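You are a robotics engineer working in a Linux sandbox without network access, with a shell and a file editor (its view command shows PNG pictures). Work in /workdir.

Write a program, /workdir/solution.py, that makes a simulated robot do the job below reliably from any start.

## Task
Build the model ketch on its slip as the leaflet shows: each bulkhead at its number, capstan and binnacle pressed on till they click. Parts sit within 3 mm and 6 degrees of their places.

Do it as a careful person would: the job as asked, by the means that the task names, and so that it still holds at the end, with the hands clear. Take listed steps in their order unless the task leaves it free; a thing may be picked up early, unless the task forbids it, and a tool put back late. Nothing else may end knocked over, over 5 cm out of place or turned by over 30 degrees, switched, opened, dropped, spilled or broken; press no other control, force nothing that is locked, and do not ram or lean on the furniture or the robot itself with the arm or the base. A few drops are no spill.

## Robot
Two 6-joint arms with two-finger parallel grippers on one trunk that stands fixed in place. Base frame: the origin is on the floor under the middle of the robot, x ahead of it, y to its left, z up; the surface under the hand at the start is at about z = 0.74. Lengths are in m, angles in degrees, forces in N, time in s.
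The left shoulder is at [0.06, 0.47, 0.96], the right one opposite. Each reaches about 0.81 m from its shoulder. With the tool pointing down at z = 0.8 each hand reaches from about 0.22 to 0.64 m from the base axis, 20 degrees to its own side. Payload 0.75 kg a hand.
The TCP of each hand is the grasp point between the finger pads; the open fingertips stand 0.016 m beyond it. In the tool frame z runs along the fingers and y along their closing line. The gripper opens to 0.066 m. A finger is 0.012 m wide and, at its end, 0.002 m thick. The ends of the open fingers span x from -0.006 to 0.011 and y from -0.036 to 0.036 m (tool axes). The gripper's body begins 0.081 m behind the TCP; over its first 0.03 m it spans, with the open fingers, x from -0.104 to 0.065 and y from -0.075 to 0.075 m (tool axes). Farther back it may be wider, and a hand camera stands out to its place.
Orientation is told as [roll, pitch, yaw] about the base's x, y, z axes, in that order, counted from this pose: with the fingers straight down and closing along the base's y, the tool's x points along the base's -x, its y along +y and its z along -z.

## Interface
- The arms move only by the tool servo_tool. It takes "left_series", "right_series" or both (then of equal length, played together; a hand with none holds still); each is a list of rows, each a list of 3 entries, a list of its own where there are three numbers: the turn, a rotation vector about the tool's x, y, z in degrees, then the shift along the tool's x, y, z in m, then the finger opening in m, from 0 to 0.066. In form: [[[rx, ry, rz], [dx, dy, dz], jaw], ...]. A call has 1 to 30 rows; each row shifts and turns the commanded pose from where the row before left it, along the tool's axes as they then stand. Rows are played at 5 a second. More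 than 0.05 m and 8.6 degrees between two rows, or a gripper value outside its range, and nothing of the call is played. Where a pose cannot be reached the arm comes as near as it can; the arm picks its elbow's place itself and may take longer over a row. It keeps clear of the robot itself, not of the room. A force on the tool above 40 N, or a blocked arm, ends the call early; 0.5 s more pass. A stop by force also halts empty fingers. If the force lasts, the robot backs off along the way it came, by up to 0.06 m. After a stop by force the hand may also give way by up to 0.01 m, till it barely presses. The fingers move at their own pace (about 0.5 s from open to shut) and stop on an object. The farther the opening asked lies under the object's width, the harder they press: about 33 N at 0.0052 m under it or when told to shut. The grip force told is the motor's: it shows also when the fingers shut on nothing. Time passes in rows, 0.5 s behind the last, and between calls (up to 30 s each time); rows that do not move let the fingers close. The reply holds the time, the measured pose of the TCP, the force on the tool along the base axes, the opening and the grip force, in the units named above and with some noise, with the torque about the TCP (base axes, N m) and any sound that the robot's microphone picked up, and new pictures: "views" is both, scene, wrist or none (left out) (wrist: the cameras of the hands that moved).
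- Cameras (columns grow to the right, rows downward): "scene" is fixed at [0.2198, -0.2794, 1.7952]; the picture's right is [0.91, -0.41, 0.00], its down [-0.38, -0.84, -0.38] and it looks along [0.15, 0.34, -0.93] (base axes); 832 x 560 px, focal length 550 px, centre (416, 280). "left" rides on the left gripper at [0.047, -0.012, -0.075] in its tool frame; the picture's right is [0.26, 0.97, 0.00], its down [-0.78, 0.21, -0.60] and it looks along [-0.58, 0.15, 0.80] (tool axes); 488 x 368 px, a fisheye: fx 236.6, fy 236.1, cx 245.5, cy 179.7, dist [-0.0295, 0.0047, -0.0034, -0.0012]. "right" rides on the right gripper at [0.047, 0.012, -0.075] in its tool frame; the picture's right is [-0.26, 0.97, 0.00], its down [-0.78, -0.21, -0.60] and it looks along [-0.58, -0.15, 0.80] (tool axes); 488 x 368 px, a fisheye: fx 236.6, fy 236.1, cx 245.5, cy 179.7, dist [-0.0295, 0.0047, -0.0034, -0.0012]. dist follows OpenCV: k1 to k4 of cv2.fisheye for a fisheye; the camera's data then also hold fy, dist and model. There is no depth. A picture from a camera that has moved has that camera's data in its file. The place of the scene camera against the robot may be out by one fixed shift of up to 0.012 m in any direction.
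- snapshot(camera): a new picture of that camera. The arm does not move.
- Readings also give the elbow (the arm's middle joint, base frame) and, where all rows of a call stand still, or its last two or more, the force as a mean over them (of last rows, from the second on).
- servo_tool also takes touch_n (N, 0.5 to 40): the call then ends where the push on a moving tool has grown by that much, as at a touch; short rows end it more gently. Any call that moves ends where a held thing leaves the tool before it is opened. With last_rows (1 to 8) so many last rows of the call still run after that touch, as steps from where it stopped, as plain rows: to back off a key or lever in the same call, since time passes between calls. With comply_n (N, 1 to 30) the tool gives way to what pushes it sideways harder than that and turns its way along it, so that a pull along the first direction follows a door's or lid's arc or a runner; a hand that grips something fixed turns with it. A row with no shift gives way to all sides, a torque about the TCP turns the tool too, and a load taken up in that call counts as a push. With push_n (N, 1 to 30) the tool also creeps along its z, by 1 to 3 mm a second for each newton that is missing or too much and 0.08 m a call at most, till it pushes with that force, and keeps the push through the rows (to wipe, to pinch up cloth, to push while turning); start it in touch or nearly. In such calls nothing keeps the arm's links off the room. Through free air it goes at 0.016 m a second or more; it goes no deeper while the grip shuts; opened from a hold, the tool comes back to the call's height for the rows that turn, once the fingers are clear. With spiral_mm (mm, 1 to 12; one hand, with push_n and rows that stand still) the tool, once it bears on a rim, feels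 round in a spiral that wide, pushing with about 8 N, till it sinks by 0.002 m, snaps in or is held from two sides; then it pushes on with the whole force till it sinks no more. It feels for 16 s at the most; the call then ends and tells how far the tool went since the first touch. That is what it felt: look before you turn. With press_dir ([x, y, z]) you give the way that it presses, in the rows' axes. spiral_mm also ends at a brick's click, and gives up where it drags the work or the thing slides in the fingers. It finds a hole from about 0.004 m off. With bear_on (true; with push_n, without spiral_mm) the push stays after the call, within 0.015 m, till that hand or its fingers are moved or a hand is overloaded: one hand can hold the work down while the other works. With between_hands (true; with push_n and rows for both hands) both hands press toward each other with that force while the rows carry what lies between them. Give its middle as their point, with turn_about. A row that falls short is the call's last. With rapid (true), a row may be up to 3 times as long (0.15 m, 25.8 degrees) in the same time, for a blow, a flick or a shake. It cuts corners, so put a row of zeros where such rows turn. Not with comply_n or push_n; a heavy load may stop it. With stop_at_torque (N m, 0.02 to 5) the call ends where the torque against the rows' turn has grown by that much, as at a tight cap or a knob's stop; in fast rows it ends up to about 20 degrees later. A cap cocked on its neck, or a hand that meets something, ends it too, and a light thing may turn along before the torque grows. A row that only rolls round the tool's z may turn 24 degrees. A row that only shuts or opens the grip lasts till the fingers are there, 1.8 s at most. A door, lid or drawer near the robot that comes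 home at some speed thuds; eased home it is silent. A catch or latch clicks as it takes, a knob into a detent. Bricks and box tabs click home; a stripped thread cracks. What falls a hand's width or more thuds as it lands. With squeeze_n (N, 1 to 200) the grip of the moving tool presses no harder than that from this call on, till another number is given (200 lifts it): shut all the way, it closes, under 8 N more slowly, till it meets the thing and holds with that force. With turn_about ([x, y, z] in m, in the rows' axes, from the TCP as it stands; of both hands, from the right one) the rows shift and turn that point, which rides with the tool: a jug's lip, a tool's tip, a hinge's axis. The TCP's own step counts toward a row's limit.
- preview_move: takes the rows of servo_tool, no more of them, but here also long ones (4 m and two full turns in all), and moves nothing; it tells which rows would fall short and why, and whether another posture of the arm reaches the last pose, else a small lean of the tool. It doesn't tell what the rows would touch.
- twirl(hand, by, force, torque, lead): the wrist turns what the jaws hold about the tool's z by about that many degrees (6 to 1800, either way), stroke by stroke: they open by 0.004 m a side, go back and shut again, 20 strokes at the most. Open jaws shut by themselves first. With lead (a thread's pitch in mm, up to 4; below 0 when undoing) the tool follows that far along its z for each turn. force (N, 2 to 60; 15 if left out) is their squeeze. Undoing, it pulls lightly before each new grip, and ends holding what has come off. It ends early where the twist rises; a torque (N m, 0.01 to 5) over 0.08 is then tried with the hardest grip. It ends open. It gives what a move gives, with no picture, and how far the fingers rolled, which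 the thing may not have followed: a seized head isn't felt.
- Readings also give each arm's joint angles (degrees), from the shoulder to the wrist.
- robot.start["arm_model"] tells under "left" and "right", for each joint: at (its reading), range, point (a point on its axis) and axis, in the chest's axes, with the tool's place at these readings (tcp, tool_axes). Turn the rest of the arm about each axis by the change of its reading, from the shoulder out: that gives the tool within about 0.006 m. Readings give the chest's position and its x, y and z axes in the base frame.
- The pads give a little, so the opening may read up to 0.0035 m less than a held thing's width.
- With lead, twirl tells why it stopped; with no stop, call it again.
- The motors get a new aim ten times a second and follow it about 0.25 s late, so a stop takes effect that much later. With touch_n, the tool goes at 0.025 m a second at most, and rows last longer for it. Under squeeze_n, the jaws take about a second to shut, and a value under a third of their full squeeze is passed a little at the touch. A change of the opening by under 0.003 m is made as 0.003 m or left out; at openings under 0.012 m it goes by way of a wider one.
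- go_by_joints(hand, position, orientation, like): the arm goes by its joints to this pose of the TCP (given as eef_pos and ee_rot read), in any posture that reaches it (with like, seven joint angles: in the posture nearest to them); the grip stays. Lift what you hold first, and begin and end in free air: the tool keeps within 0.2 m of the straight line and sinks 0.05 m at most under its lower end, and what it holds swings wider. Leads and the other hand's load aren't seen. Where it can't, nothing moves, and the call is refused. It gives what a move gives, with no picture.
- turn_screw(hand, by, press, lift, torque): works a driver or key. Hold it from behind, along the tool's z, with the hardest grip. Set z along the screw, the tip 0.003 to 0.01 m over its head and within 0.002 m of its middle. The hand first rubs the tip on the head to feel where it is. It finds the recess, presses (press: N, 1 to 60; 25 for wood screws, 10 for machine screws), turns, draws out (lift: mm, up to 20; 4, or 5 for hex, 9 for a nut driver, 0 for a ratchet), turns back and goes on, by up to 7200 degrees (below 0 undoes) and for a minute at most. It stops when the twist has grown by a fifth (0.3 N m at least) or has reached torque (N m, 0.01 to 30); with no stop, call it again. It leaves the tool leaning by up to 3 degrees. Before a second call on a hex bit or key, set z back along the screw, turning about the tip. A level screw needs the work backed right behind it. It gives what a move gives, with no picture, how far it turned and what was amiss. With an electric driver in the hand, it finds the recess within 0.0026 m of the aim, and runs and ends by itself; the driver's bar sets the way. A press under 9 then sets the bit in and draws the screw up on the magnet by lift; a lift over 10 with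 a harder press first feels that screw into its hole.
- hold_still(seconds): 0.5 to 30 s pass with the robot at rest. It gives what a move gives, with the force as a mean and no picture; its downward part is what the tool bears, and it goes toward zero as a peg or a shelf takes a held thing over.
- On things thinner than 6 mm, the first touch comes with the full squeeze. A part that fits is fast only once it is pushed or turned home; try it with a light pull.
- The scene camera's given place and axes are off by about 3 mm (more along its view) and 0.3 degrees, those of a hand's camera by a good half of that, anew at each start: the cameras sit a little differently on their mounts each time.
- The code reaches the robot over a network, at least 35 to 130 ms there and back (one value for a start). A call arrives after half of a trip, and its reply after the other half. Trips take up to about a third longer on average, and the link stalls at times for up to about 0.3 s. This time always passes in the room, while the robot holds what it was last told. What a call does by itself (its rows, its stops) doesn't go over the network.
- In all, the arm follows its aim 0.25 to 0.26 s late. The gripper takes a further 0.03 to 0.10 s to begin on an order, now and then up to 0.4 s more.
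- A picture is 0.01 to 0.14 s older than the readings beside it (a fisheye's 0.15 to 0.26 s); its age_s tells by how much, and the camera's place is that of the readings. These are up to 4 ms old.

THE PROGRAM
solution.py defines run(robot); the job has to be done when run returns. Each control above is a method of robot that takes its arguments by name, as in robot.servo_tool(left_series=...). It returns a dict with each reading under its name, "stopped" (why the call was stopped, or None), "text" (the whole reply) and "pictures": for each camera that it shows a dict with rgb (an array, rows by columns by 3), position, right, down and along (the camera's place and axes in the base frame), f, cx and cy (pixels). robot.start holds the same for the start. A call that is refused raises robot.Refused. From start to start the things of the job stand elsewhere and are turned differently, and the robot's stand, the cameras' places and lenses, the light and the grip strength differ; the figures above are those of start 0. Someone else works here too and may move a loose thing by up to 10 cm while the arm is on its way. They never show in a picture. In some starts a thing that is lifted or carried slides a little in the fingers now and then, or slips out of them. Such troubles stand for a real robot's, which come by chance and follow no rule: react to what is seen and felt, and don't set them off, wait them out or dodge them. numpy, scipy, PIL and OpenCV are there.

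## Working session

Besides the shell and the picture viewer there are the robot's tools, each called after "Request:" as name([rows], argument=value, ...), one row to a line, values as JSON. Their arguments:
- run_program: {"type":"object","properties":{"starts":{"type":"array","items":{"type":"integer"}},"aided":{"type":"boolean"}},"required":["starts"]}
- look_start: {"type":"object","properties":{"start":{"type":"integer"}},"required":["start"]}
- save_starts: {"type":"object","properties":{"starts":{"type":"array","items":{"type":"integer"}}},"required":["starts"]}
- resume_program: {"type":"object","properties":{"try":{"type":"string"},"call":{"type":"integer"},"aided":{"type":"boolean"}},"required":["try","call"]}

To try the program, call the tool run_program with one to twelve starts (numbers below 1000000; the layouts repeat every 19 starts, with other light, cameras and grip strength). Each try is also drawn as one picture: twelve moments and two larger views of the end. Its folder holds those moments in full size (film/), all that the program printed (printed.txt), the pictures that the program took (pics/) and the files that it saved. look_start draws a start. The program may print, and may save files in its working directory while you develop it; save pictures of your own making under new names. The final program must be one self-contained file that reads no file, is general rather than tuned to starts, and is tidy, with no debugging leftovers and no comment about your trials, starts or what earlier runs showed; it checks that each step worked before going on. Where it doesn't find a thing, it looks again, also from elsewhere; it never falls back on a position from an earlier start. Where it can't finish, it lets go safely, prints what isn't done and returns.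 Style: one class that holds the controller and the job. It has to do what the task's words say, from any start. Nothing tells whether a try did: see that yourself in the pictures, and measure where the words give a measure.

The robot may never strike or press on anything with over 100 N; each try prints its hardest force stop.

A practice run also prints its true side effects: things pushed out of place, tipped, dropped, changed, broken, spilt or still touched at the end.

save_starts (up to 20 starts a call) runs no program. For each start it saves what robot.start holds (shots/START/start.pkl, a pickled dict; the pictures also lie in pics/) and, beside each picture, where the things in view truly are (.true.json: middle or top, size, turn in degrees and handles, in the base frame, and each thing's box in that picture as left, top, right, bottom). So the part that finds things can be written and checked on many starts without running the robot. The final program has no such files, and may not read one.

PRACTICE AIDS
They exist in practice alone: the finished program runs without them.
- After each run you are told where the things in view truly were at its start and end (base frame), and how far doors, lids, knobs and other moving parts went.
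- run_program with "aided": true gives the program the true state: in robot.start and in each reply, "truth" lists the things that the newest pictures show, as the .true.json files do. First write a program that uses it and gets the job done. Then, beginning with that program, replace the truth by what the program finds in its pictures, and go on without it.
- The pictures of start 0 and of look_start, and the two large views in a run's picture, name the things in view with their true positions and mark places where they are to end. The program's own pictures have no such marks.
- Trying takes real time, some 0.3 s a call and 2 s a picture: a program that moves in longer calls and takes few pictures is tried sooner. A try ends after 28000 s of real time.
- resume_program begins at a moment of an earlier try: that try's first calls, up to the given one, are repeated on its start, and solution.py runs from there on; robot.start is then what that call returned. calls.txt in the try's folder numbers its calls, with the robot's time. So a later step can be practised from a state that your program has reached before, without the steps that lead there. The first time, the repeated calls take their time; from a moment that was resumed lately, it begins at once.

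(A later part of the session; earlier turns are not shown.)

```bash
cd /workdir && awk -F'[][]' '$2>=636 && $2<=724' runs/031_start8/steps.txt | grep -v "see .* \(slip\|deck\|board\)" | cut -c1-130 | sed 's/  */ /g'
```

```text
[637] step [ 0.5 -1.7 34.4] [-0.5 -0.1 -0.1] lag 4.1 F [3.0, -1.9, 4.1] w 16.6
[638] step [ 0.3 -0.8 30.1] [-0.5 -0. -0.1] lag 3.2 F [1.5, -1.9, 5.6] w 16.6
[639] step [-0.8 -0.7 26.6] [-0.6 -0. -0.2] lag 3.1 F [1.6, -2.5, 4.7] w 16.6
[640] step [-0.5 -0.4 23.6] [-0.6 0. -0.2] lag 3.6 F [1.5, -2.4, 5.2] w 16.6
[641] step [-0.1 -0. 19.6] [-0.6 0.1 -0.2] lag 3.1 F [1.7, -2.7, 3.7] w 16.6
[642] step [ 0.1 0.3 16.8] [-0.6 0.1 -0.3] lag 2.8 F [1.6, -3.2, 3.1] w 16.6
[643] step [-0. 0.4 15.3] [-0.6 0.1 -0.3] lag 2.7 F [1.6, -2.3, 5.0] w 16.6
[645] see_held left binnacle [rec rec]
[645] see right binnacle 0.70/18 ok 0.7mm 0.2deg
[645] see left binnacle 0.44/54 ok 0.2mm 0.4deg
[646] step [-0.4 1. 13.7] [-0.7 -0.1 -0.3] lag 3.2 F [0.0, -1.8, 4.2] w 16.6
[647] step [-0.3 1.3 12.6] [-0.6 0.1 -0.3] lag 2.2 F [-2.5, 1.7, 1.8] w 16.6
[648] step [-0.6 1.5 11.6] [-0.5 0.1 -0.3] lag 1.4 F [-3.7, 3.7, 1.2] w 16.6
[649] step [-0.5 1.4 11.5] [-0.5 0.1 -0.3] lag 3.8 F [-1.7, 2.2, 8.5] w 16.6
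[650] step [-0.7 0.6 10.8] [-0.6 0.1 -0.4] lag 5.6 F [-6.0, 6.0, 10.9] w 16.6
[652] step [-0.4 -1.4 10.2] [-0.7 -0.1 -0.4] lag 7.7 F [-5.7, 3.5, 16.2] w 16.3
[653] feel False 8 [ 0.8 -5.5 9.3] q3 104
[656] see_held left binnacle [rec rec]
[656] see right binnacle 0.48/15 ok 0.5mm 0.1deg
[656] see left binnacle 0.38/48 ok 0.2mm 0.3deg
[656] plan_fit left binnacle -> (0.000 0.000 0.000 y90 t0) 0.1s
[656] close_in left binnacle (0.308 0.223 0.830 y24 t0) 0.02
[658] step [ 1.5 -1.8 33. ] [-0.2 0.1 -0.1] lag 2.6 F [1.1, -3.1, 4.2] w 16.3
[659] step [ 0.5 -1.1 29.8] [-0.2 0.1 -0.1] lag 2.8 F [1.2, -2.0, 5.3] w 16.3
[660] step [ 0. -0.3 26.7] [-0.3 0.1 -0.1] lag 3.2 F [0.9, -3.8, 4.2] w 16.3
[661] step [-0.9 -0. 22.3] [-0.3 0.2 -0.2] lag 2.2 F [0.1, -2.7, 4.2] w 16.3
[662] step [-0.6 0.1 20.7] [-0.3 0.2 -0.2] lag 3.1 F [1.0, -2.2, 5.1] w 16.3
[663] step [ 0. 0.2 17.8] [-0.4 0.2 -0.2] lag 2.7 F [1.1, -3.1, 4.4] w 16.3
[664] step [-0.1 0.2 16.2] [-0.3 0.2 -0.2] lag 3.5 F [2.8, -2.5, 5.7] w 16.3
[665] step [ 0.2 0.5 15.5] [-0.3 0.2 -0.2] lag 3.5 F [1.9, -2.3, 4.0] w 16.3
[667] see_held left binnacle [rec rec]
[667] see right binnacle 0.37/18 ok 0.2mm 0.0deg
[667] see left binnacle 0.36/52 ok 0.1mm 0.0deg
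[668] step [-0.1 1.2 12.3] [-0.3 0.3 -0.2] lag 2.7 F [2.1, -3.2, 4.6] w 16.3
[669] step [-0.1 1.5 11.7] [-0.2 0.3 -0.2] lag 2.2 F [-3.0, 2.5, 4.8] w 16.3
[670] step [-0. 1.5 11.6] [-0.2 0.3 -0.2] lag 4.6 F [-5.8, 6.9, 8.9] w 16.3
[671] step [ 0. 1.4 11.5] [-0.1 0.2 -0.3] lag 7.0 F [-4.7, 6.8, 14.8] w 16.3
[673] feel False 6 [ 1. -1. 11.4] q3 104
[676] see_held left binnacle [rec rec]
[676] see right binnacle 0.41/14 BAD 0.2mm 0.0deg
[676] see left binnacle 0.55/42 ok 0.6mm 1.2deg
[676] plan_fit left binnacle -> (0.000 0.000 0.000 y90 t0) 0.1s
[676] TROUBLE RuntimeError('the binnacle did not go in')
[676] recover
[676] plan_fit left binnacle -> (0.000 0.000 0.000 y90 t0) 0.1s
[676] fit left binnacle (0.000 0.000 0.000 y90 t0)
[676] travel left (0.308 0.221 0.906 y91 t17)
[677] travel right arr
[680] see_held left binnacle [rec rec]
[680] see right binnacle 0.31/21 BAD 0.3mm 0.1deg
[680] see left binnacle 0.54/46 ok 0.2mm 0.2deg
[680] plan_fit left binnacle -> (0.000 0.000 0.000 y90 t0) 0.1s
[680] close_in left binnacle (0.308 0.222 0.830 y1 t0) 0.02
[682] step [ 0.1 -1.3 33.1] [-0.2 -0.1 0.1] lag 2.6 F [2.1, -2.7, 4.3] w 16.3
[683] step [ 0.6 -0.8 29.7] [-0.2 -0.2 0. ] lag 2.6 F [0.8, -3.3, 5.5] w 16.3
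[684] step [-0. 0.4 26.8] [-0.2 -0.2 0.1] lag 3.2 F [1.9, -2.4, 5.0] w 16.3
[685] step [-0.4 -0.1 23. ] [-0.2 -0.2 -0.1] lag 2.9 F [0.2, -1.9, 4.0] w 16.3
[686] step [ 0.5 -0.5 19.1] [-0.3 -0.2 0. ] lag 2.5 F [0.3, -3.0, 4.6] w 16.3
[687] step [-0.3 0.1 16.4] [-0.3 -0. -0.1] lag 2.3 F [1.1, -2.3, 4.2] w 16.3
[688] step [-0.5 0.7 14.9] [-0.2 0.1 -0.1] lag 1.7 F [1.6, -0.3, 4.2] w 16.3
[690] see_held left binnacle [rec rec]
[690] see right binnacle 0.44/18 ok 0.2mm 0.0deg
[690] see left binnacle 0.47/48 ok 0.1mm 0.0deg
[691] step [-0.1 -0. 13.4] [-0.3 -0. -0.2] lag 2.0 F [1.3, -1.9, 5.4] w 16.3
[692] step [-0.1 0.6 11.2] [-0.3 -0. -0.2] lag 2.3 F [1.5, -2.3, 5.9] w 16.3
[693] step [0.9 1.3 9.2] [ 0. -0.1 -0.3] lag 2.7 F [0.5, -0.5, 7.4] w 16.3
[694] step [1.5 1.7 7.3] [ 0.1 -0.2 -0.3] lag 3.3 F [1.6, 0.8, 9.3] w 16.3
[695] step [1.8 1.7 6.3] [ 0.2 -0.3 -0.3] lag 4.0 F [0.8, 1.7, 8.6] w 16.3
[695] feel True 5 [1.8 1.7 6.3] q3 106
[695] push_home left binnacle 3
[696] step [2.3 1.3 3.7] [ 0. -0.6 89.7] lag 5.4 F [2.6, 1.7, 11.0] w 16.3
[697] step [2.6 1.5 0.7] [ 0. -0.5 89.7] lag 6.4 F [1.7, 2.4, 13.5] w 16.6
[698] press [ 0.2 0.2 -0.3] [-0.1 -0.1 -0.1] lag 8.5 F [3.6, -0.3, 20.0] w 16.6
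[699] press [-0.1 -0.2 -0.9] [-0.5 0. 0.2] lag 10.3 F [2.1, 5.4, 20.0] w 16.6
[700] press [-0.3 -0.2 -1.2] [-0.7 0.2 0.4] lag 12.5 F [1.0, 6.0, 20.0] w 16.6
[701] press [-0.3 -0.5 -1.4] [-0.8 0.2 0.5] lag 14.6 F [4.1, 4.5, 22.7] w 16.6
[702] press [-0.2 -0.3 -1.8] [-0.8 0.1 0.9] lag 16.6 F [4.8, 4.9, 24.3] w 16.6
[703] press [-4.9 -2.5 -9.7] [-0.3 1.1 0.6] lag 10.9 F [5.7, 0.9, 16.7] w 15.7
[704] let_go left slip
[705] withdraw left
[707] check_seat binnacle right left
[709] see right binnacle 0.23/54 BAD 0.0mm 0.0deg
[709] see left binnacle 0.29/70 BAD 0.1mm 0.0deg
[709] see right binnacle 0.59/26 ok 7.7mm 7.4deg
[709] see left binnacle 0.28/40 BAD 4.4mm 3.0deg
[709] plan_carry binnacle -> [[left 13 8] 1.42] 3.5s
[709] take left binnacle 13 8
[709] travel left (0.300 0.228 0.900 y114 t8)
[712] see left binnacle 0.32/40 BAD 8.5mm 5.5deg
[712] see left binnacle 0.34/41 BAD 8.6mm 5.0deg
[712] TROUBLE RuntimeError('the binnacle is not where it was')
[712] recover
[712] overview
[712] travel left arr
[713] travel right arr
[716] verify binnacle
[716] look arr [binnacle] []
[716] travel left arr
[718] see left rack 0.95/57 ok 0.9mm 0.1deg
[718] see left binnacle 0.34/115 BAD 14.2mm 0.3deg
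[718] look arr [binnacle] [arr]
[718] travel left arr
[720] see left rack 0.91/317 ok 1.3mm 0.2deg
[720] see left binnacle 0.39/92 ok 2.3mm 0.3deg
[720] examine rec binnacle rec (0.314 0.222 0.758 y-92 t90)
[720] look arr [binnacle] []
[720] travel left arr
[722] see left rack 0.82/215 ok 1.6mm 0.2deg
[722] look arr [binnacle] [arr]
[722] travel left arr
[724] see left rack 0.94/229 ok 1.9mm 0.3deg
[724] see left binnacle 0.74/114 ok 0.1mm 0.4deg
[724] found binnacle (0.305 0.241 0.836 y2 t50) [-11.5 3.4 -0.2] 5s
[724] plan_carry binnacle -> [[left 0 9] 0.43] 0.5s
[724] take left binnacle 0 9
[724] travel left (0.306 0.220 0.906 y92 t35)
```

```bash
cd /workdir && cat dev/c31.py; ls runs/031_start8/pics | awk -F_ '$1>=640 && $1<=724' | grep png | tr '\n' ' '
```

```text
from tools import *
# c31 run start:n:name:size ...
ims=[]; L={}
for a in sys.argv[2:]:
    st,n,name,size=a.split(':'); name=name.replace('_',' '); V=L.setdefault(st,load(int(sys.argv[1]),st)); v=min((v for v in V if hasattr(v,'poses')),key=lambda v:abs(v.n-int(n)))
    if name in v.fits: v.poses[name]=v.fits[name][0]
    ims.append(cv2.resize(show(v,[name],int(size),3),(450,450),interpolation=cv2.INTER_AREA))
grid(ims,3,'/workdir/v/a.png')
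654_right.png 655_left.png 658_right.png 672_right.png 673_left.png 685_right.png 686_left.png 695_right.png 696_left.png 707_right.png 708_left.png 718_right.png 719_left.png 
```

```bash
cd /workdir/dev && python3 c31.py 31 8:645:binnacle:130 8:644:binnacle:130 8:690:binnacle:130 8:689:binnacle:130 8:709:binnacle:150 8:708:binnacle:150 8:712:binnacle:150 8:722:binnacle:150 8:724:binnacle:150
```

```text
(no output)
```

View /workdir/v/a.png

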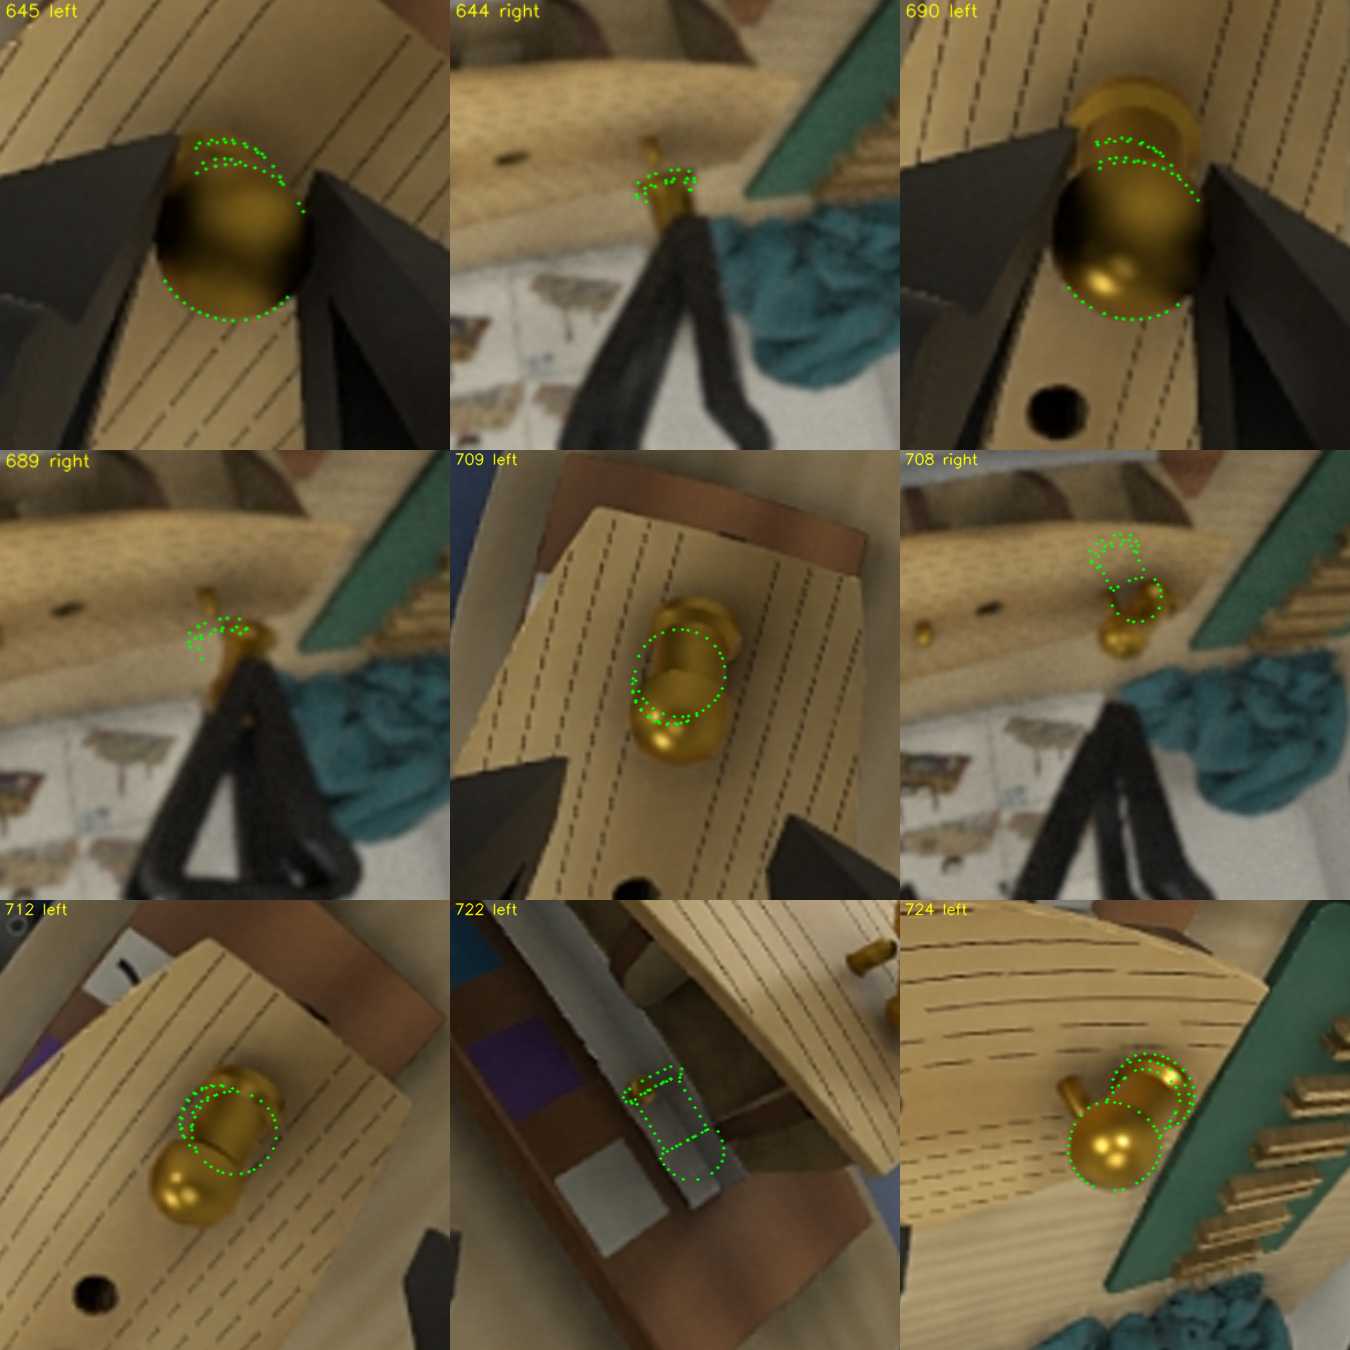

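```bash
cd /workdir && cat src/fit.py && cat src/world.py
```

```text
# ---------------------------------------------------------------- fitting shapes to pictures

def edge_rows(view, T, points, normal):
    """How far edge points move along their normals (pixels) as the pose is nudged."""
    seen = apply(T, points)
    moves = project(view, seen[:, None] + 1e-5 * np.eye(3)) - project(view, seen)[:, None]
    gradient = np.sum(moves * normal[:, None], 2) / 1e-5
    return np.c_[gradient, np.cross(seen - T[:3, 3], gradient)]


def fit_shape(views, shape, T, spread, others=(), reaches=(5, 3, 2), prior=None, spacing=4.0):
    """Pull a shape's pose onto the pictures' edges; share tells how many of its edge points found one.

    spread (6 x k) holds the steps by which the prior pose may be off, as columns of one standard deviation."""
    prior = T if prior is None else prior
    amount = np.linalg.lstsq(spread, difference(T, prior), rcond=None)[0]
    T = nudged(prior, spread @ amount)
    for reach in reaches:
        found = [edge_points(view, shape, T, others, spacing, min(2.2, 0.55 * spacing)) for view in views]
        if sum(len(edges.points) for edges in found) < 8:
            return Record(pose=T, share=0.0, count=0, merit=0.0, cov=spread @ spread.T)
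        for view, edges in zip(views, found):
            offset, edges.strength = find_edges(view, edges.pixels, edges.normal, reach)
            edges.goal = edges.pixels + offset[:, None] * edges.normal
        strength = np.concatenate([edges.strength for edges in found])
        for scale in np.array([0.5, 0.3, 0.2, 0.2]) * reach:
            miss = np.concatenate([np.sum((edges.goal - project(view, apply(T, edges.points))) * edges.normal, 1)
                                   for view, edges in zip(views, found)])
            rows = np.concatenate([edge_rows(view, T, edges.points, edges.normal) for view, edges in zip(views, found)]) @ spread
            weight = strength / (1 + (miss / scale) ** 2) ** 2 * spacing / 4
            information = rows.T @ (rows * weight[:, None]) + np.eye(len(amount))
            amount = amount + np.linalg.solve(information, rows.T @ (weight * miss) - amount)
            T = nudged(prior, spread @ amount)
    agree = (strength > 0.2) * np.exp(-0.5 * (miss / 0.7) ** 2)
    return Record(pose=T, share=agree.mean(), count=len(miss), merit=agree.sum() / (len(miss) + 10),
                  cov=spread @ np.linalg.inv(information) @ spread.T)


def edge_maps(view, width):
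    """For eight directions, how strong an edge lies near each pixel."""
    if width in view.maps:
        return view.maps[width]
    gx, gy = (cv2.Sobel(view.smooth, cv2.CV_32F, *d) / 8 for d in ((1, 0), (0, 1)))
    xx, xy, yy = (gx * gx).sum(2), (gx * gy).sum(2), (gy * gy).sum(2)
    size = np.sqrt(xx + yy)
    twice = np.arctan2(2 * xy, xx - yy)
    maps = []
    for k in range(8):
        strong = (size / (size + 12) * np.maximum(np.cos(twice - k * np.pi / 4), 0) ** 2).astype(np.float32)
        maps.append(cv2.GaussianBlur(strong, (0, 0), width) - cv2.GaussianBlur(strong, (0, 0), 4 * width))
    return view.maps.setdefault(width, np.array(maps))


def edge_scores(view, maps, seen, normal):
    """Mean edge strength for each candidate; seen is candidates x points x 3."""
    pixels = project(view, seen)
    column, row = np.moveaxis(np.round(pixels).astype(int), -1, 0)
    direction = np.round(np.arctan2(normal[:, 1], normal[:, 0]) * 8 / np.pi).astype(int) % 8
    values = maps[direction, np.clip(row, 0, maps.shape[1] - 1), np.clip(column, 0, maps.shape[2] - 1)]
    return (values * in_picture(view, pixels)).mean(1)


def seek_shape(view, shape, T, spread, others=(), tries=4, spacing=4.0, draws=3000):
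    """Fit a shape whose pose may be off by many pixels."""
    edges = edge_points(view, shape, T, others, spacing)
    starts = [T]
    if len(edges.points) >= 8:
        pick = np.linspace(0, len(edges.points) - 1, min(len(edges.points), 160)).astype(int)
        arms, normal = edges.points[pick] @ T[:3, :3].T, edges.normal[pick]
        rows = edge_rows(view, T, edges.points[pick], normal) @ spread
        metric = rows.T @ rows / len(rows)
        random = np.random.default_rng(0)
        amounts = random.normal(size=(draws, spread.shape[1])) * 1.3
        for width in (3.0, 2.0, 1.3):
            steps = amounts @ spread.T
            seen = np.einsum('kij,nj->kni', Rotation.from_rotvec(steps[:, 3:]).as_matrix(), arms)
            score = edge_scores(view, edge_maps(view, width), seen + T[:3, 3] + steps[:, None, :3], normal)
            ranked = amounts[np.argsort(-score * np.exp(-0.02 * np.sum(amounts ** 2, 1)))]
            best = []
            while len(ranked) and len(best) < (tries if width < 1.5 else 12):
                best.append(ranked[0])
                gap = ranked - ranked[0]
                ranked = ranked[np.sum(gap @ metric * gap, 1) > 2 * width ** 2]
            near = np.linalg.cholesky(np.linalg.inv(metric / (0.45 * width) ** 2 + 2 * np.eye(len(metric))))
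            amounts = np.repeat(best, draws // 24, 0)
            amounts = np.r_[best, amounts + random.normal(size=amounts.shape) @ near.T]
        starts += [nudged(T, spread @ amount) for amount in best]
    fits = [fit_shape([view], shape, start, spread, others, (4, 2.5), T, 1.5 * spacing) for start in starts]
    return fit_shape([view], shape, max(fits, key=lambda f: f.merit).pose, spread, others, (3, 2, 2), T, spacing)


def swing(T, pivot, shift, angle):
    """The spread of a pose that may shift and may turn about a pivot; the columns are steps for nudged()."""
    arm = T[:3, 3] - pivot
    columns = [np.r_[s * axis, 0, 0, 0] for s, axis in zip(np.broadcast_to(shift, 3), (X, Y, Z)) if s]
    columns += [np.r_[np.cross(axis, arm), axis] * a for a, axis in zip(np.broadcast_to(angle, 3), (X, Y, Z)) if a]
    return np.array(columns).T


def match_shape(view, shape, T, spread, others=()):
    """Fit a shape, with as wide a search as the spread of its pose calls for."""
    arms = (shape.a[::max(1, len(shape.a) // 40)]) @ T[:3, :3].T
    pixels = project(view, arms + T[:3, 3])
    inside = in_picture(view, pixels, -30)
    if not inside.any():
        return Record(pose=T, share=0.0, count=0, merit=0.0, cov=spread @ spread.T)
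    moved = [project(view, arms + T[:3, 3] + step[:3] + np.cross(step[3:], arms)) - pixels for step in spread.T]
    doubt = np.sqrt(np.square(moved).sum((0, 2)))[inside].mean()
    spacing = np.clip(np.ptp(pixels[inside], axis=0).max() / 30, 2.0, 4.0)
    if doubt > 1.6:
        return seek_shape(view, shape, T, spread, others, spacing=spacing, draws=3000 if doubt > 5 else 720)
    return fit_shape([view], shape, T, spread, others, (4, 2.5, 2), spacing=spacing)


SNAGS = 4


class KetchBuilder:
    """Builds the ketch: keeps an estimate of the arms, cameras and things, plans the moves and does the job."""

    def __init__(self, robot):
        self.robot = robot
        self.cov = np.zeros((0, 0))
        self.nodes = []
        self.arms = {name: self.add_arm(name) for name in ('left', 'right')}
        self.read(robot.start)
        self.scene = self.add_node(name='scene', arm=None)
        self.put(self.scene, None, make_view(robot.start['pictures']['scene']).told, 8 * MM, 0.3 * DEG)
        self.things = {name: self.add_node(name=name, known=False, lost=True, touched=False, clicked=False, pressed=False,
                                           sights=(), tries=0, picks=0, snags=0, **kind)
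                       for name, kind in make_kit().items()}
        self.bench, self.slip, self.rack, self.board, *self.parts = self.things.values()
        self.deck = self.things['deck']

    # ------------------------------------------------------------ the estimate
    # Cameras and things hang on an arm, on one another or on the room. One Kalman filter holds the errors of them all
    # and of the arms' joint readings, so every picture of a known thing also calibrates the arm that took it.

    def add_node(self, size=6, **fields):
        slots = np.arange(size) + len(self.cov)
        self.cov = np.pad(self.cov, (0, size))
        self.nodes.append(Record(slots=slots, parent=None, local=np.eye(4), **fields))
        return self.nodes[-1]

    def add_arm(self, name):
        start = self.robot.start
        model, chest = start['arm_model'][name], np.array(start['chest position'])
        arm = self.add_node(12, name=name, shoulder=chest + model['point'][1], errors=np.zeros((2, 6)), q=None,
                            aim=None, synced=False, jaw=WIDEST, held=None, calibrated=False)
        self.cov[arm.slots, arm.slots] = np.r_[JOINT_OFFSETS, JOINT_WOBBLE] ** 2
        lens = make_view(start['pictures'][name])
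        mount = inverse(read_pose(start[name + '_eef_pos'], start[name + '_ee_rot'])) @ lens.told
        arm.camera = self.add_node(name=name, arm=arm, lens=lens)
        self.put(arm.camera, arm, mount, 1.5 * MM, 0.2 * DEG)
        return arm

    def read(self, reply):
        """Take in the readings of a reply."""
        for name, arm in self.arms.items():
            self.set_joints(arm, read_pose(reply[name + '_eef_pos'], reply[name + '_ee_rot']))
            arm.width = reply[name + '_width']
            if arm.held and any(sound in reply['text'] for sound in ('snap', 'click')):
                arm.held.clicked = True
        self.reply = reply

    def set_joints(self, arm, tool):
        """The part of a joint's error that depends on the posture is forgotten as the arm moves."""
        q = solve_joints(arm.shoulder, tool)
        kept = 1.0 if arm.q is None else np.exp(-np.linalg.norm(q - arm.q) / (60 * DEG))
        slots = arm.slots[6:]
        self.cov[slots] *= kept
        self.cov[:, slots] *= kept
        self.cov[slots, slots] += (1 - kept ** 2) * JOINT_WOBBLE ** 2
        arm.errors[1] *= kept
        arm.q = q

    @staticmethod
    def joints(arm):
        """The true joint angles."""
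        return arm.q + arm.errors.sum(0)

    def place(self, node):
        if node is None:
            return np.eye(4)
        if hasattr(node, 'shoulder'):
            return arm_frames(node.shoulder, self.joints(node)).tool
        return self.place(node.parent) @ node.local

    def put(self, node, parent, local, shift, angle, pivot=None):
        """Start a node's estimate afresh; shift and angle are its standard deviations in the parent's axes."""
        node.parent, node.local, node.known, node.lost = parent, local, True, False
        self.cov[node.slots] = self.cov[:, node.slots] = 0
        self.loosen(node, shift, angle, pivot)

    def hang(self, node, parent, shift, angle):
        """Hang a node on another parent, where it is."""
        self.put(node, parent, inverse(self.place(parent)) @ self.place(node), shift, angle)

    def loosen(self, node, shift, angle, pivot=None):
        """Allow that the node has shifted, and turned about a point of its parent; a round thing's spin never shows."""
        spread = swing(node.local, node.local[:3, 3] if pivot is None else pivot, shift, angle)
        if len(getattr(node, 'turns', ())) > 2:
            spread[3:] -= np.outer(node.local[:3, 2], node.local[:3, 2] @ spread[3:])
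        self.cov[np.ix_(node.slots, node.slots)] += spread @ spread.T

    def motions(self, node, point):
        """How each of the filter's errors shifts and turns a point that rides on the node."""
        out = np.zeros((6, len(self.cov)))
        while node is not None:
            if hasattr(node, 'shoulder'):
                frames = arm_frames(node.shoulder, self.joints(node))
                out[:, node.slots] = np.tile(np.c_[np.cross(frames.axes, point - frames.points), frames.axes].T, 2)
            else:
                axes = self.place(node.parent)[:3, :3]
                out[:3, node.slots[:3]] = out[3:, node.slots[3:]] = axes
                out[:3, node.slots[3:]] = np.cross(axes.T, point - self.place(node)[:3, 3]).T
            node = node.parent
        return out

    def correct(self, errors):
        for node in self.nodes:
            if hasattr(node, 'shoulder'):
                node.errors += errors[node.slots].reshape(2, 6)
            else:
                node.local = nudged(node.local, errors[node.slots])

    # ------------------------------------------------------------ looking

    def known(self, *but):
        return [thing for thing in self.things.values() if thing.known and not any(thing is other for other in but)]

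    def shapes(self, *but):
        return [(thing.shape, self.place(thing)) for thing in self.known(self.bench, *but)]

    def set_screens(self, view):
        """Bring the view's pose up to date and note what the hands hide in it."""
        view.pose = self.place(view.camera)
        view.screens = [screen for arm in self.arms.values() for screen in self.screens(arm, own=arm is view.camera.arm)]

    def screens(self, arm, q=None, own=False):
        frames = arm_frames(arm.shoulder, self.joints(arm) if q is None else q)
        return [(hand_screen(round(arm.width, 3), own), frames.tool)] + [(FOREARM, frames.forearm)] * (not own)

    def measure(self, view, thing, least=None):
        """Fit a thing to a picture and, if it fits, let the filter learn from it."""
        for final in (False, True):
            self.set_screens(view)
            prior = self.place(thing)
            motions = self.motions(thing, prior[:3, 3]) - self.motions(view.camera, prior[:3, 3])
            cov = motions @ self.cov @ motions.T + np.diag(MODEL_ERROR ** 2)
            fit = match_shape(view, thing.shape, prior, np.linalg.cholesky(cov), self.shapes(thing))
            fit.good = fit.count >= 15 and fit.share >= (least or thing.least)
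            if not fit.good:
                return fit
            gain, step = self.cov @ motions.T @ np.linalg.inv(cov), difference(fit.pose, prior)
            self.correct(gain @ step)
            if final or np.linalg.norm(step[3:]) < 1.5 * DEG:
                self.cov -= gain @ (cov - fit.cov) @ gain.T
                self.cov = (self.cov + self.cov.T) / 2
                self.set_screens(view)
                return fit

    def snap(self, camera):
        view = make_view(self.robot.snapshot(camera=camera.name)['pictures'][camera.name])
        view.camera = camera
        return view

    def observe(self, view, *things):
        """Measure things and what they stand on; tells for each whether it was seen (None: out of sight)."""
        links = []
        for thing in things:
            line = []
            while thing is not None and not hasattr(thing, 'shoulder'):
                line, thing = [thing] + line, thing.parent
            links += [link for link in line if not any(link is other for other in links)]
        fits = {thing.name: self.measure(view, thing) for thing in links}
        return {name: True if fit.good else False if fit.count >= 30 else None for name, fit in fits.items()}
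```

```bash
cd /workdir && cat src/seek.py && cat dev/tools.py
```

```text
# ---------------------------------------------------------------- finding things by their colours
# A colour is given against the bench's wood, in logarithms, by its ranges of red less green, blue less green and brightness.

PALETTE = {'bench': ((-0.05, 0.05), (-0.07, 0.07), (-0.7, 0.3)),
           'wood': ((0.0, 0.14), (-0.28, -0.06), (-1.0, 0.2)), 'mat': ((-0.5, -0.3), (0.0, 0.13), (-1.0, -0.2)),
           'brown': ((0.16, 0.26), (-0.15, -0.02), (-0.7, 0.0)), 'mahogany': ((0.18, 0.4), (-0.28, 0.1), (-1.7, -0.55)),
           'iron': ((-0.18, 0.0), (0.1, 0.3), (-1.8, -0.55)), 'brass': ((-0.25, 0.3), (-1.2, -0.42), (-1.5, 0.3)),
           'spar': ((0.12, 0.27), (-0.38, -0.19), (-0.9, 0.1)), 'white': ((-0.14, -0.05), (0.14, 0.25), (-0.25, 0.7)),
           'red': ((0.5, 0.95), (0.0, 0.2), (-1.1, 0.0)), 'orange': ((0.27, 0.42), (-0.62, -0.33), (-1.2, 0.0)),
           'yellow': ((-0.04, 0.1), (-1.15, -0.5), (-1.2, 0.1)), 'green': ((-0.85, -0.45), (-0.4, -0.18), (-1.1, -0.2)),
           'blue': ((-0.85, -0.4), (0.42, 0.65), (-1.0, 0.1)), 'purple': ((0.05, 0.25), (0.5, 0.9), (-1.0, 0.0))}


def alike(first, second):
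    """Whether two colours of the palette overlap."""
    return all(a[0] < b[1] and b[0] < a[1] for a, b in zip(PALETTE[first], PALETTE[second]))


def grid_points(*axes):
    return np.stack(np.meshgrid(*axes, indexing='ij'), -1).reshape(-1, len(axes))


def balance(view):
    """Express a picture's colours against the wood in it, and note where it shows nothing but the hands."""
    pixels = project(view, grid_points(np.arange(0.25, 0.65, 0.01), np.arange(-0.6, 0.6, 0.01), [TABLE]))
    shades = np.log(sample(view.smooth, pixels[in_picture(view, pixels)]) + 10)
    red, green, blue = shades.T
    wood = shades[(0 < red - green) & (red - green < 0.3) & (0.08 < green - blue) & (green - blue < 0.6) & (green > 4)]
    tones = np.log(view.smooth + 10) - (np.median(wood, 0) if len(wood) > 20 else np.log([170, 148, 115]))
    view.tones = np.dstack([tones[..., 0] - tones[..., 1], tones[..., 2] - tones[..., 1], tones.mean(2)]).astype(np.float32)
    height, width = view.rgb.shape[:2]
    pixels = grid_points(np.arange(1.5, height, 4), np.arange(1.5, width, 4))[:, ::-1]
    far = view.pose[:3, 3] + pixel_rays(view, pixels) * (0.2 if view.fisheye else 1.1)
    free = (in_picture(view, pixels, 2) & in_sight(view, far)).reshape(height // 4, width // 4)
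    view.free = cv2.resize(free.astype(np.float32), (width, height))


def colour_map(view, colour):
    """How much each pixel looks like a colour of the palette."""
    if colour not in view.maps:
        if not hasattr(view, 'tones'):
            balance(view)
        miss = (view.tones - np.clip(view.tones, *np.float32(PALETTE[colour]).T)) / np.float32((0.05, 0.05, 0.15))
        view.maps[colour] = np.exp(-np.sum(miss ** 2, 2) / 2) * view.free + 0.25 * (1 - view.free)
    return view.maps[colour]


def spots(views, key, points, taken, count):
    """Those of the points where the pictures best show a spot of the key's colour and size; taken are coats of
    other things, as arrays of corners."""
    score = 0
    for view in views:
        shown = colour_map(view, key.colour) * view.free
        for corners in taken:
            outline = cv2.convexHull(np.clip(project(view, corners), -1e4, 1e4).astype(np.int32))
            cv2.polylines(cv2.fillConvexPoly(shown, outline, 0), [outline], True, 0, 5)
        width = 0.3 * key.size * view.focal[0] / np.linalg.norm(points.mean(0) - view.pose[:3, 3])
        shown = cv2.GaussianBlur(shown, (0, 0), width) - key.outlined * (key.size < 0.1) * cv2.GaussianBlur(shown, (0, 0), 2.5 * width)
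        pixels = project(view, points)
        score = score + np.sqrt(np.maximum(sample(shown, pixels), 0) * in_picture(view, pixels))
    found = []
    while len(found) < count and score.max() > 0.1:
        found.append(points[score.argmax()])
        score = score * (np.linalg.norm(points - found[-1], axis=1) > min(0.6 * key.size, 0.03))
    return found


def coat_scores(views, coats, poses):
    """How well the pictures' colours agree with a thing at each of the poses; at most 1."""
    if len(poses) > 1000:
        return np.concatenate([coat_scores(views, coats, some) for some in np.array_split(poses, len(poses) // 1000 + 1)])
    axes, origins = poses[:, :3, :3], poses[:, None, :3, 3]
    angles = np.arange(12) * np.pi / 6
    total = weights = 1e-6
    for view, coat in ((view, coat) for view in views for coat in coats):
        def shown(points):
            return sample(colour_map(view, coat.colour), project(view, points @ axes.transpose(0, 2, 1) + origins))

        sight = unit((view.pose[:3, 3] - origins) @ axes - coat.centre)
        slant = np.maximum(np.sum(coat.normals * sight, 2), 0)
        facing = np.minimum(3 * slant, 1)
        score = np.sum(facing * shown(coat.points), 1) / (facing.sum(1) + 1e-6)
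        if coat.outlined:
            first = unit(np.cross(sight, (0.5, 0.6, 0.7)))
            ways = np.cos(angles)[:, None] * first + np.sin(angles)[:, None] * np.cross(sight, first)
            margin = 1.5 * MM + 0.04 * coat.size + 0.8 * np.linalg.norm(origins - view.pose[:3, 3], axis=2, keepdims=True) / view.focal[0]
            ring = coat.corners[np.argmax(ways @ coat.corners.T, 2)] + margin * ways
            score = score - shown(np.concatenate([ring, (ring + np.roll(ring, 1, 1)) / 2], 1)).mean(1)
        weight = np.sqrt(slant.mean(1) * coat.area) * (2 if coat.key else 1)
        total, weights = total + weight * score, weights + weight
    return total / weights


def scatter(thing, poses, spread, random):
    """The poses, each shifted and turned about the thing's middle by a random step of the spread."""
    steps, out = random.normal(size=(len(poses), spread.shape[1])) @ spread.T, poses.copy()
    out[:, :3, :3] = Rotation.from_rotvec(steps[:, 3:]).as_matrix() @ poses[:, :3, :3]
    out[:, :3, 3] += steps[:, :3] + (poses - out)[:, :3, :3] @ thing.solid.centre
    return out


def climb(views, thing, poses, spread, keep):
    """Take the poses whose colours agree best and improve them by random steps; gives them best first, with their scores."""
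    random = np.random.default_rng(0)
    poses = poses[np.argsort(-coat_scores(views, thing.coats, poses))[:keep]]
    for scale in (1, 1, 0.6, 0.6, 0.35, 0.2):
        trials = scatter(thing, np.repeat(poses, 24, 0), scale * spread, random)
        trials[::24] = poses
        scores = coat_scores(views, thing.coats, trials).reshape(-1, 24)
        poses, scores = trials[scores.argmax(1) + 24 * np.arange(len(scores))], scores.max(1)
    return poses[np.argsort(-scores)], np.sort(scores)[::-1]


def distinct(thing, poses, shift, angle):
    """The indices of the poses that are not like an earlier one."""
    kept = []
    for k, T in enumerate(poses):
        alike = (np.trace((T @ thing.turns)[:, :3, :3] @ poses[j, :3, :3].T, axis1=1, axis2=2).max() > 1 + 2 * np.cos(angle)
                 and np.linalg.norm(apply(T, thing.solid.centre) - apply(poses[j], thing.solid.centre)) < shift for j in kept)
        if not any(alike):
            kept.append(k)
    return kept


def poses_at(point, key, tips, count):
    """Poses that put a key's middle at the point, with the thing tipped in the given ways and turned in so many."""
    yaws = np.array([turn(Z * 2 * np.pi * k / count) for k in range(count)])
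    return [pose(point - axes @ key.centre, axes) for tip in tips for axes in yaws @ tip]


def play_of(shift, angle):
    """A spread of shifts along the base's axes and turns about them."""
    return swing(np.eye(4), np.zeros(3), shift, angle)


def recognise(views, thing, poses, spread, others):
    """Fit a thing's edges from each of the poses; gives the fit whose edges and colours agree best."""
    def ranked(starts, reaches, spacing):
        fits = []
        for T in starts:
            about = spread.copy()
            about[:3] += np.cross(spread[3:].T, -T[:3, :3] @ thing.solid.centre).T
            fits.append(fit_shape(views, thing.shape, T, about, others, reaches, spacing=spacing))
        for fit, score in zip(fits, coat_scores(views, thing.coats, np.array([fit.pose for fit in fits]))):
            fit.score = score
        return sorted(fits, key=lambda fit: -fit.merit - 0.3 * fit.score)

    poses = np.array([fit.pose for fit in ranked(poses, (8, 5), 4.0)])
    poses = poses[distinct(thing, poses, 3 * MM, 10 * DEG)[:5]]
    if thing.twin is not None:
        poses = np.r_[poses, poses[:2] @ thing.twin]
    best = ranked(poses, (5, 3, 2, 2), 2.5)[0]
    if best.share > 0.75 or best.score < 0.25:
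        return best
    poses = scatter(thing, np.array([best.pose] * 8), 0.6 * spread, np.random.default_rng(0))
    return ranked([best.pose, *poses], (6, 4, 3, 2, 2), 2.5)[0]


def any_attitude(views, thing, key, point, others):
    """Fit a thing whose key is at the point, however it is turned."""
    if len(thing.turns) > 2:
        tips = [turn(X * angle * DEG) for angle in range(0, 181, 30)]
    else:
        downs = [down for down in grid_points(*[(-1, 0, 1)] * 3) if 0 < np.abs(down).sum() < 3]
        tips = [Rotation.align_vectors([-Z], [down])[0].as_matrix() for down in downs]
    poses, _ = climb(views, thing, np.array(poses_at(point, key, tips, 16)), play_of(2 * MM, 0), 300)
    poses = poses[distinct(thing, poses, 1, 20 * DEG)[:48]]
    if thing.solid.radius > 0.036:
        poses, _ = climb(views, thing, poses, play_of(2 * MM, 8 * DEG), 24)
    return recognise(views, thing, poses, play_of(3 * MM, 15 * DEG), others)


def any_slide(views, thing, tool, grip, others):
    """Fit a held thing that may have slid and swung between the fingers."""
    steps = grid_points(*[np.arange(-9, 10, 3) * MM] * 2, np.arange(-48, 49, 6) * DEG)
    poses = np.array([tool @ PADS @ pose((x, 0, z), turn(Y * angle)) @ inverse(PADS) @ grip for x, z, angle in steps])
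    scores = coat_scores(views, thing.coats, poses) - np.sum((steps * (20, 20, 0.3)) ** 2, 1)
    poses = poses[np.argsort(-scores)[:200]]
    poses = poses[distinct(thing, poses, 4 * MM, 8 * DEG)[:24]]
    return recognise(views, thing, np.r_[poses, [tool @ grip]], play_of(2 * MM, 5 * DEG), others)


def astray(T, goal):
    """How far a base stands from a goal, with its turn counted as a length."""
    return np.linalg.norm(difference(T, goal) * (1, 1, 0, 0, 0, 0.12))


def aim_off(tries):
    """Where to aim beside the measured seat after so many tries that landed on its rim."""
    return (tries > 1) * 0.9 * MM * np.array([np.cos(2.4 * tries), np.sin(2.4 * tries), 0])
import sys,pickle,json,time
sys.path[:0]=['/workdir/src','/workdir/dev']
from lib import *
from mont import mont

np.set_printoptions(precision=3,suppress=True,linewidth=170)
def rectify(view,T,u,v,level,axes=(X,Y,Z),res=5,grid=10):
    """T: object pose in camera frame; u,v ranges in mm; v runs upward"""
    uu,vv=np.meshgrid(np.arange(u[0],u[1],1/res),np.arange(v[1],v[0],-1/res))
    P=(uu[...,None]*axes[0]+vv[...,None]*axes[1]+level*axes[2])*MM
    px=project(view,apply(T,P)).astype(np.float32)
    im=cv2.remap(view.rgb[:,:,::-1],px,None,cv2.INTER_CUBIC)
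    return im
def gridify(im,u,v,res,grid=10):
    im=np.ascontiguousarray(im.astype(np.uint8));o=im.copy()
    for a in range(int(np.ceil(u[0]/grid))*grid,int(u[1]),grid):
        x=int(round((a-u[0])*res));cv2.line(o,(x,0),(x,im.shape[0]),(255,255,0),1)
    for a in range(int(np.ceil(v[0]/grid))*grid,int(v[1]),grid):
        y=int(round((v[1]-a)*res));cv2.line(o,(0,y),(im.shape[1],y),(255,255,0),1)
    im=cv2.addWeighted(im,.7,o,.3,0)
    for a in range(int(np.ceil(u[0]/grid))*grid,int(u[1]),grid):
        cv2.putText(im,str(a),(int((a-u[0])*res)+1,12),0,.38,(255,0,255),1,cv2.LINE_AA)
    for a in range(int(np.ceil(v[0]/grid))*grid,int(v[1]),grid):
        cv2.putText(im,str(a),(1,int((v[1]-a)*res)-1),0,.38,(255,0,255),1,cv2.LINE_AA)
    return im
def overlay(view,items,scale=2,crop=None,spacing=3.0):
    im=cv2.resize(view.rgb[:,:,::-1],None,fx=scale,fy=scale,interpolation=cv2.INTER_CUBIC)
    for k,(sh,T) in enumerate(items):
        e=edge_points(view,sh,T,[o for j,o in enumerate(items) if j!=k],spacing=spacing,apart=0)
        for p in e.pixels:
            cv2.circle(im,tuple(((p+.5)*scale*16-8).astype(int)),16,[(0,255,0),(255,0,255),(255,255,0),(0,0,255)][k%4],-1,cv2.LINE_AA,4)
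    if crop is not None:
        x0,y0,x1,y1=[int(c*scale) for c in crop]; im=im[max(y0,0):y1,max(x0,0):x1]
    return im
def bundle(make,par,obs,free,iters=4,reach=2,verbose=True,spacing=3.0,fixpose=False):
    """obs: list of Record(view,pose[,others]); make(par)->shape; per-view free pose; shared shape parameters"""
    for it in range(iters):
        sh=make(par);alt=[make({**par,k:par[k]+0.02}) for k in free]
        H=np.eye(len(free))/3.0**2;g=np.zeros(len(free));back=[];res=[]
        for o in obs:
            v=o.view;T=o.pose
            e=edge_points(v,sh,T,getattr(o,'others',()),spacing,apart=min(3.0,1.1*spacing))
            if len(e.points)<8: back.append(None);continue
            off,w=find_edges(v,e.pixels,e.normal,reach);w=w/(1+(off/(0.25*reach))**2)**2
            seen=apply(T,e.points);Jp=edge_rows(v,T,e.points,e.normal);G=Jp[:,:3]
            pt=lambda s:s.a[e.edge]+e.share[:,None]*(s.b-s.a)[e.edge]
            Js=np.stack([np.sum(((pt(a)-e.points)@T[:3,:3].T)*G,1)/0.02 for a in alt],1) if free else np.zeros((len(w),0))
            A=Jp.T@(Jp*w[:,None])+np.diag([1e4]*3+[1e2]*3)*(1e9 if fixpose else 1);B=Jp.T@(Js*w[:,None]);b=Jp.T@(w*off)
            if hasattr(o,'prior'): W=np.diag(.5**2/o.sigma**2);A=A+W;b=b+W@difference(o.prior,T)
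            Ai=np.linalg.inv(A);H+=Js.T@(Js*w[:,None])-B.T@Ai@B;g+=Js.T@(w*off)-B.T@Ai@b;back.append((Ai,B,b));res.append(off[w>0.1])
        d=np.linalg.solve(H,g)
        for k,x in zip(free,d): par[k]+=x
        for o,bk in zip(obs,back):
            if bk: o.pose=nudged(o.pose,bk[0]@(bk[2]-bk[1]@d))
    res=np.concatenate(res)
    if verbose: print('rms %.3f n %d'%(res.std(),len(res)),' '.join('%s=%.2f(%.2f)'%(k,par[k],s*.3) for k,s in zip(free,np.sqrt(np.diag(np.linalg.inv(H))))))
    return par
# finger mask from the per-pixel maximum over many pictures
def still_mask(S):
    m=np.percentile(np.array([s['pic']['rgb'].max(2) for s in S]),85,axis=0)<105
    return m
from kin import rpy,fk,ik,qread
def finger_screen(w):
    ps=[]
    for s in(-1,1):
        for pts in ([(x,y,h) for h,xs,ys in((-21,(-4,8),(-1,3)),(0,(-12,11),(0,11)),(30,(-26,17),(2,27)),(48,(-31,19),(3,31))) for x in xs for y in ys],
                    [(x,y,h) for h,xs in((29,(10,18)),(38,(10,28)),(50,(10,28)),(58,(10,23))) for x in xs for y in(3,31)],
                    [(x,y,h) for x in(-28,23) for y in(4,32) for h in(46,80)]):
            ps.append(screen([(x,s*(y+w/2/MM),-h) for x,y,h in pts]))
    ps.append(screen([(x,y,-h) for x in(-38,25) for y in(-76,76) for h in(69,100)]))
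    return join(*ps)
def hand_view(s):
    v=make_view(s['pic']);h=s['cam'];r=s['rep']
    v.tool=inverse(v.pose)@pose(r[h+'_eef_pos'],rpy(*r[h+'_ee_rot']));v.w=r[h+'_width']
    v.screens=[(finger_screen(v.w),v.tool)]
    return v
def show_mask(v):
    px=np.stack(np.meshgrid(np.arange(488),np.arange(368)),-1).reshape(-1,2)
    sh,T=v.screens[0];B=inverse(T)
    m=hidden(sh,B[:3,3],apply(B,pixel_rays(v,px)*.5)).reshape(368,488)
    im=v.rgb[:,:,::-1].copy();im[m&(cv2.erode(m.astype(np.uint8),np.ones((3,3)))==0)]=(0,255,0);return im
CAL={('005_start7','left'):([1.94,-0.824,0.262,-4.808,0.376,2.711],[0.92,0.256,1.525,0.176,0.021,0.124])}
def calibrated(run,s):
    v=hand_view(s);h=s['cam'];d=pickle.load(open(f'/workdir/runs/{run}/log.pkl','rb'))[0][1];am=d['arm_model'][h]
    M=inverse(pose(np.array(am['tcp'])+[0,0,.96],np.array(am['tool_axes'])))@make_view(d['pictures'][h]).told
    t=v.told@inverse(M);v.q=ik(h,t[:3,3],t[:3,:3]);v.M=M
    if (run,h) in CAL:
        o,m=map(np.array,CAL[run,h]);v.pose=pose(*fk(h,v.q+o*DEG))@nudged(M,np.r_[m[:3]*MM,m[3:]*DEG])
    return v
class Replay:
    def __init__(s,run): s.start=pickle.load(open(f'/workdir/runs/{run}/log.pkl','rb'))[0][1]
def replay_view(K,s):
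    K.read(s['rep']);cam=K.scene if s['cam']=='scene' else K.arms[s['cam']].camera
    v=K.take_view(cam,s['pic']);K.set_screens(v);return v
KIT=None
def load(run,start='*'):
    import glob
    global KIT
    KIT=KIT or make_kit()
    out=[]
    for s in pickle.load(open(glob.glob(f'/workdir/runs/{run:03d}_start{start}')[0]+'/shots.pkl','rb')):
        v=Record(**s); v.smooth=cv2.GaussianBlur(v.rgb.astype(np.float32),(0,0),.6)
        v.maps={}
        if run<=15 and hasattr(v,'poses'): v.poses={k:v.pose@T for k,T in v.poses.items()}; v.hands={k:(w,v.pose@T,h) for k,(w,T,h) in v.hands.items()}
        v.screens=[(hand_screen(round(w,3),n==v.cam),T) for n,(w,T,_) in getattr(v,'hands',{}).items()]; out.append(v)
    return out
def show(v,names,size=200,scale=3,dots=True,centre=None):
    items=[(KIT[n]['shape'],v.poses[n]) for n in names if n in v.poses]
    n=centre or names[0]; c=project(v,apply(v.poses[n],KIT[n]['solid'].centre)); h,w=v.rgb.shape[:2]
    x0=int(np.clip(c[0]-size/2,0,w-size)); y0=int(np.clip(c[1]-size/2,0,h-size))
    im=overlay(v,items if dots else [],scale,(x0,y0,x0+size,y0+size)).copy(); cv2.putText(im,f'{v.n} {v.cam}',(4,14),0,.5,(0,255,255),1,cv2.LINE_AA); return im
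def grid(ims,cols,path):
    h=max(i.shape[0] for i in ims); w=max(i.shape[1] for i in ims); rows=-(-len(ims)//cols); o=np.zeros((rows*h,cols*w,3),np.uint8)
    for k,i in enumerate(ims): o[k//cols*h:k//cols*h+i.shape[0],k%cols*w:k%cols*w+i.shape[1]]=i
    cv2.imwrite(path,o)
def restore(path):
    K=KetchBuilder.__new__(KetchBuilder); n,st=pickle.load(open(path,'rb')); vars(K).update(st)
    for nm,k in make_kit().items():
        vars(K.things[nm]).update(k)
        for f in('pressed','snags','picks'): vars(K.things[nm]).setdefault(f,0)
    for b in(K.slip,K.rack): vars(b).setdefault('home',K.place(b))
    return K
```

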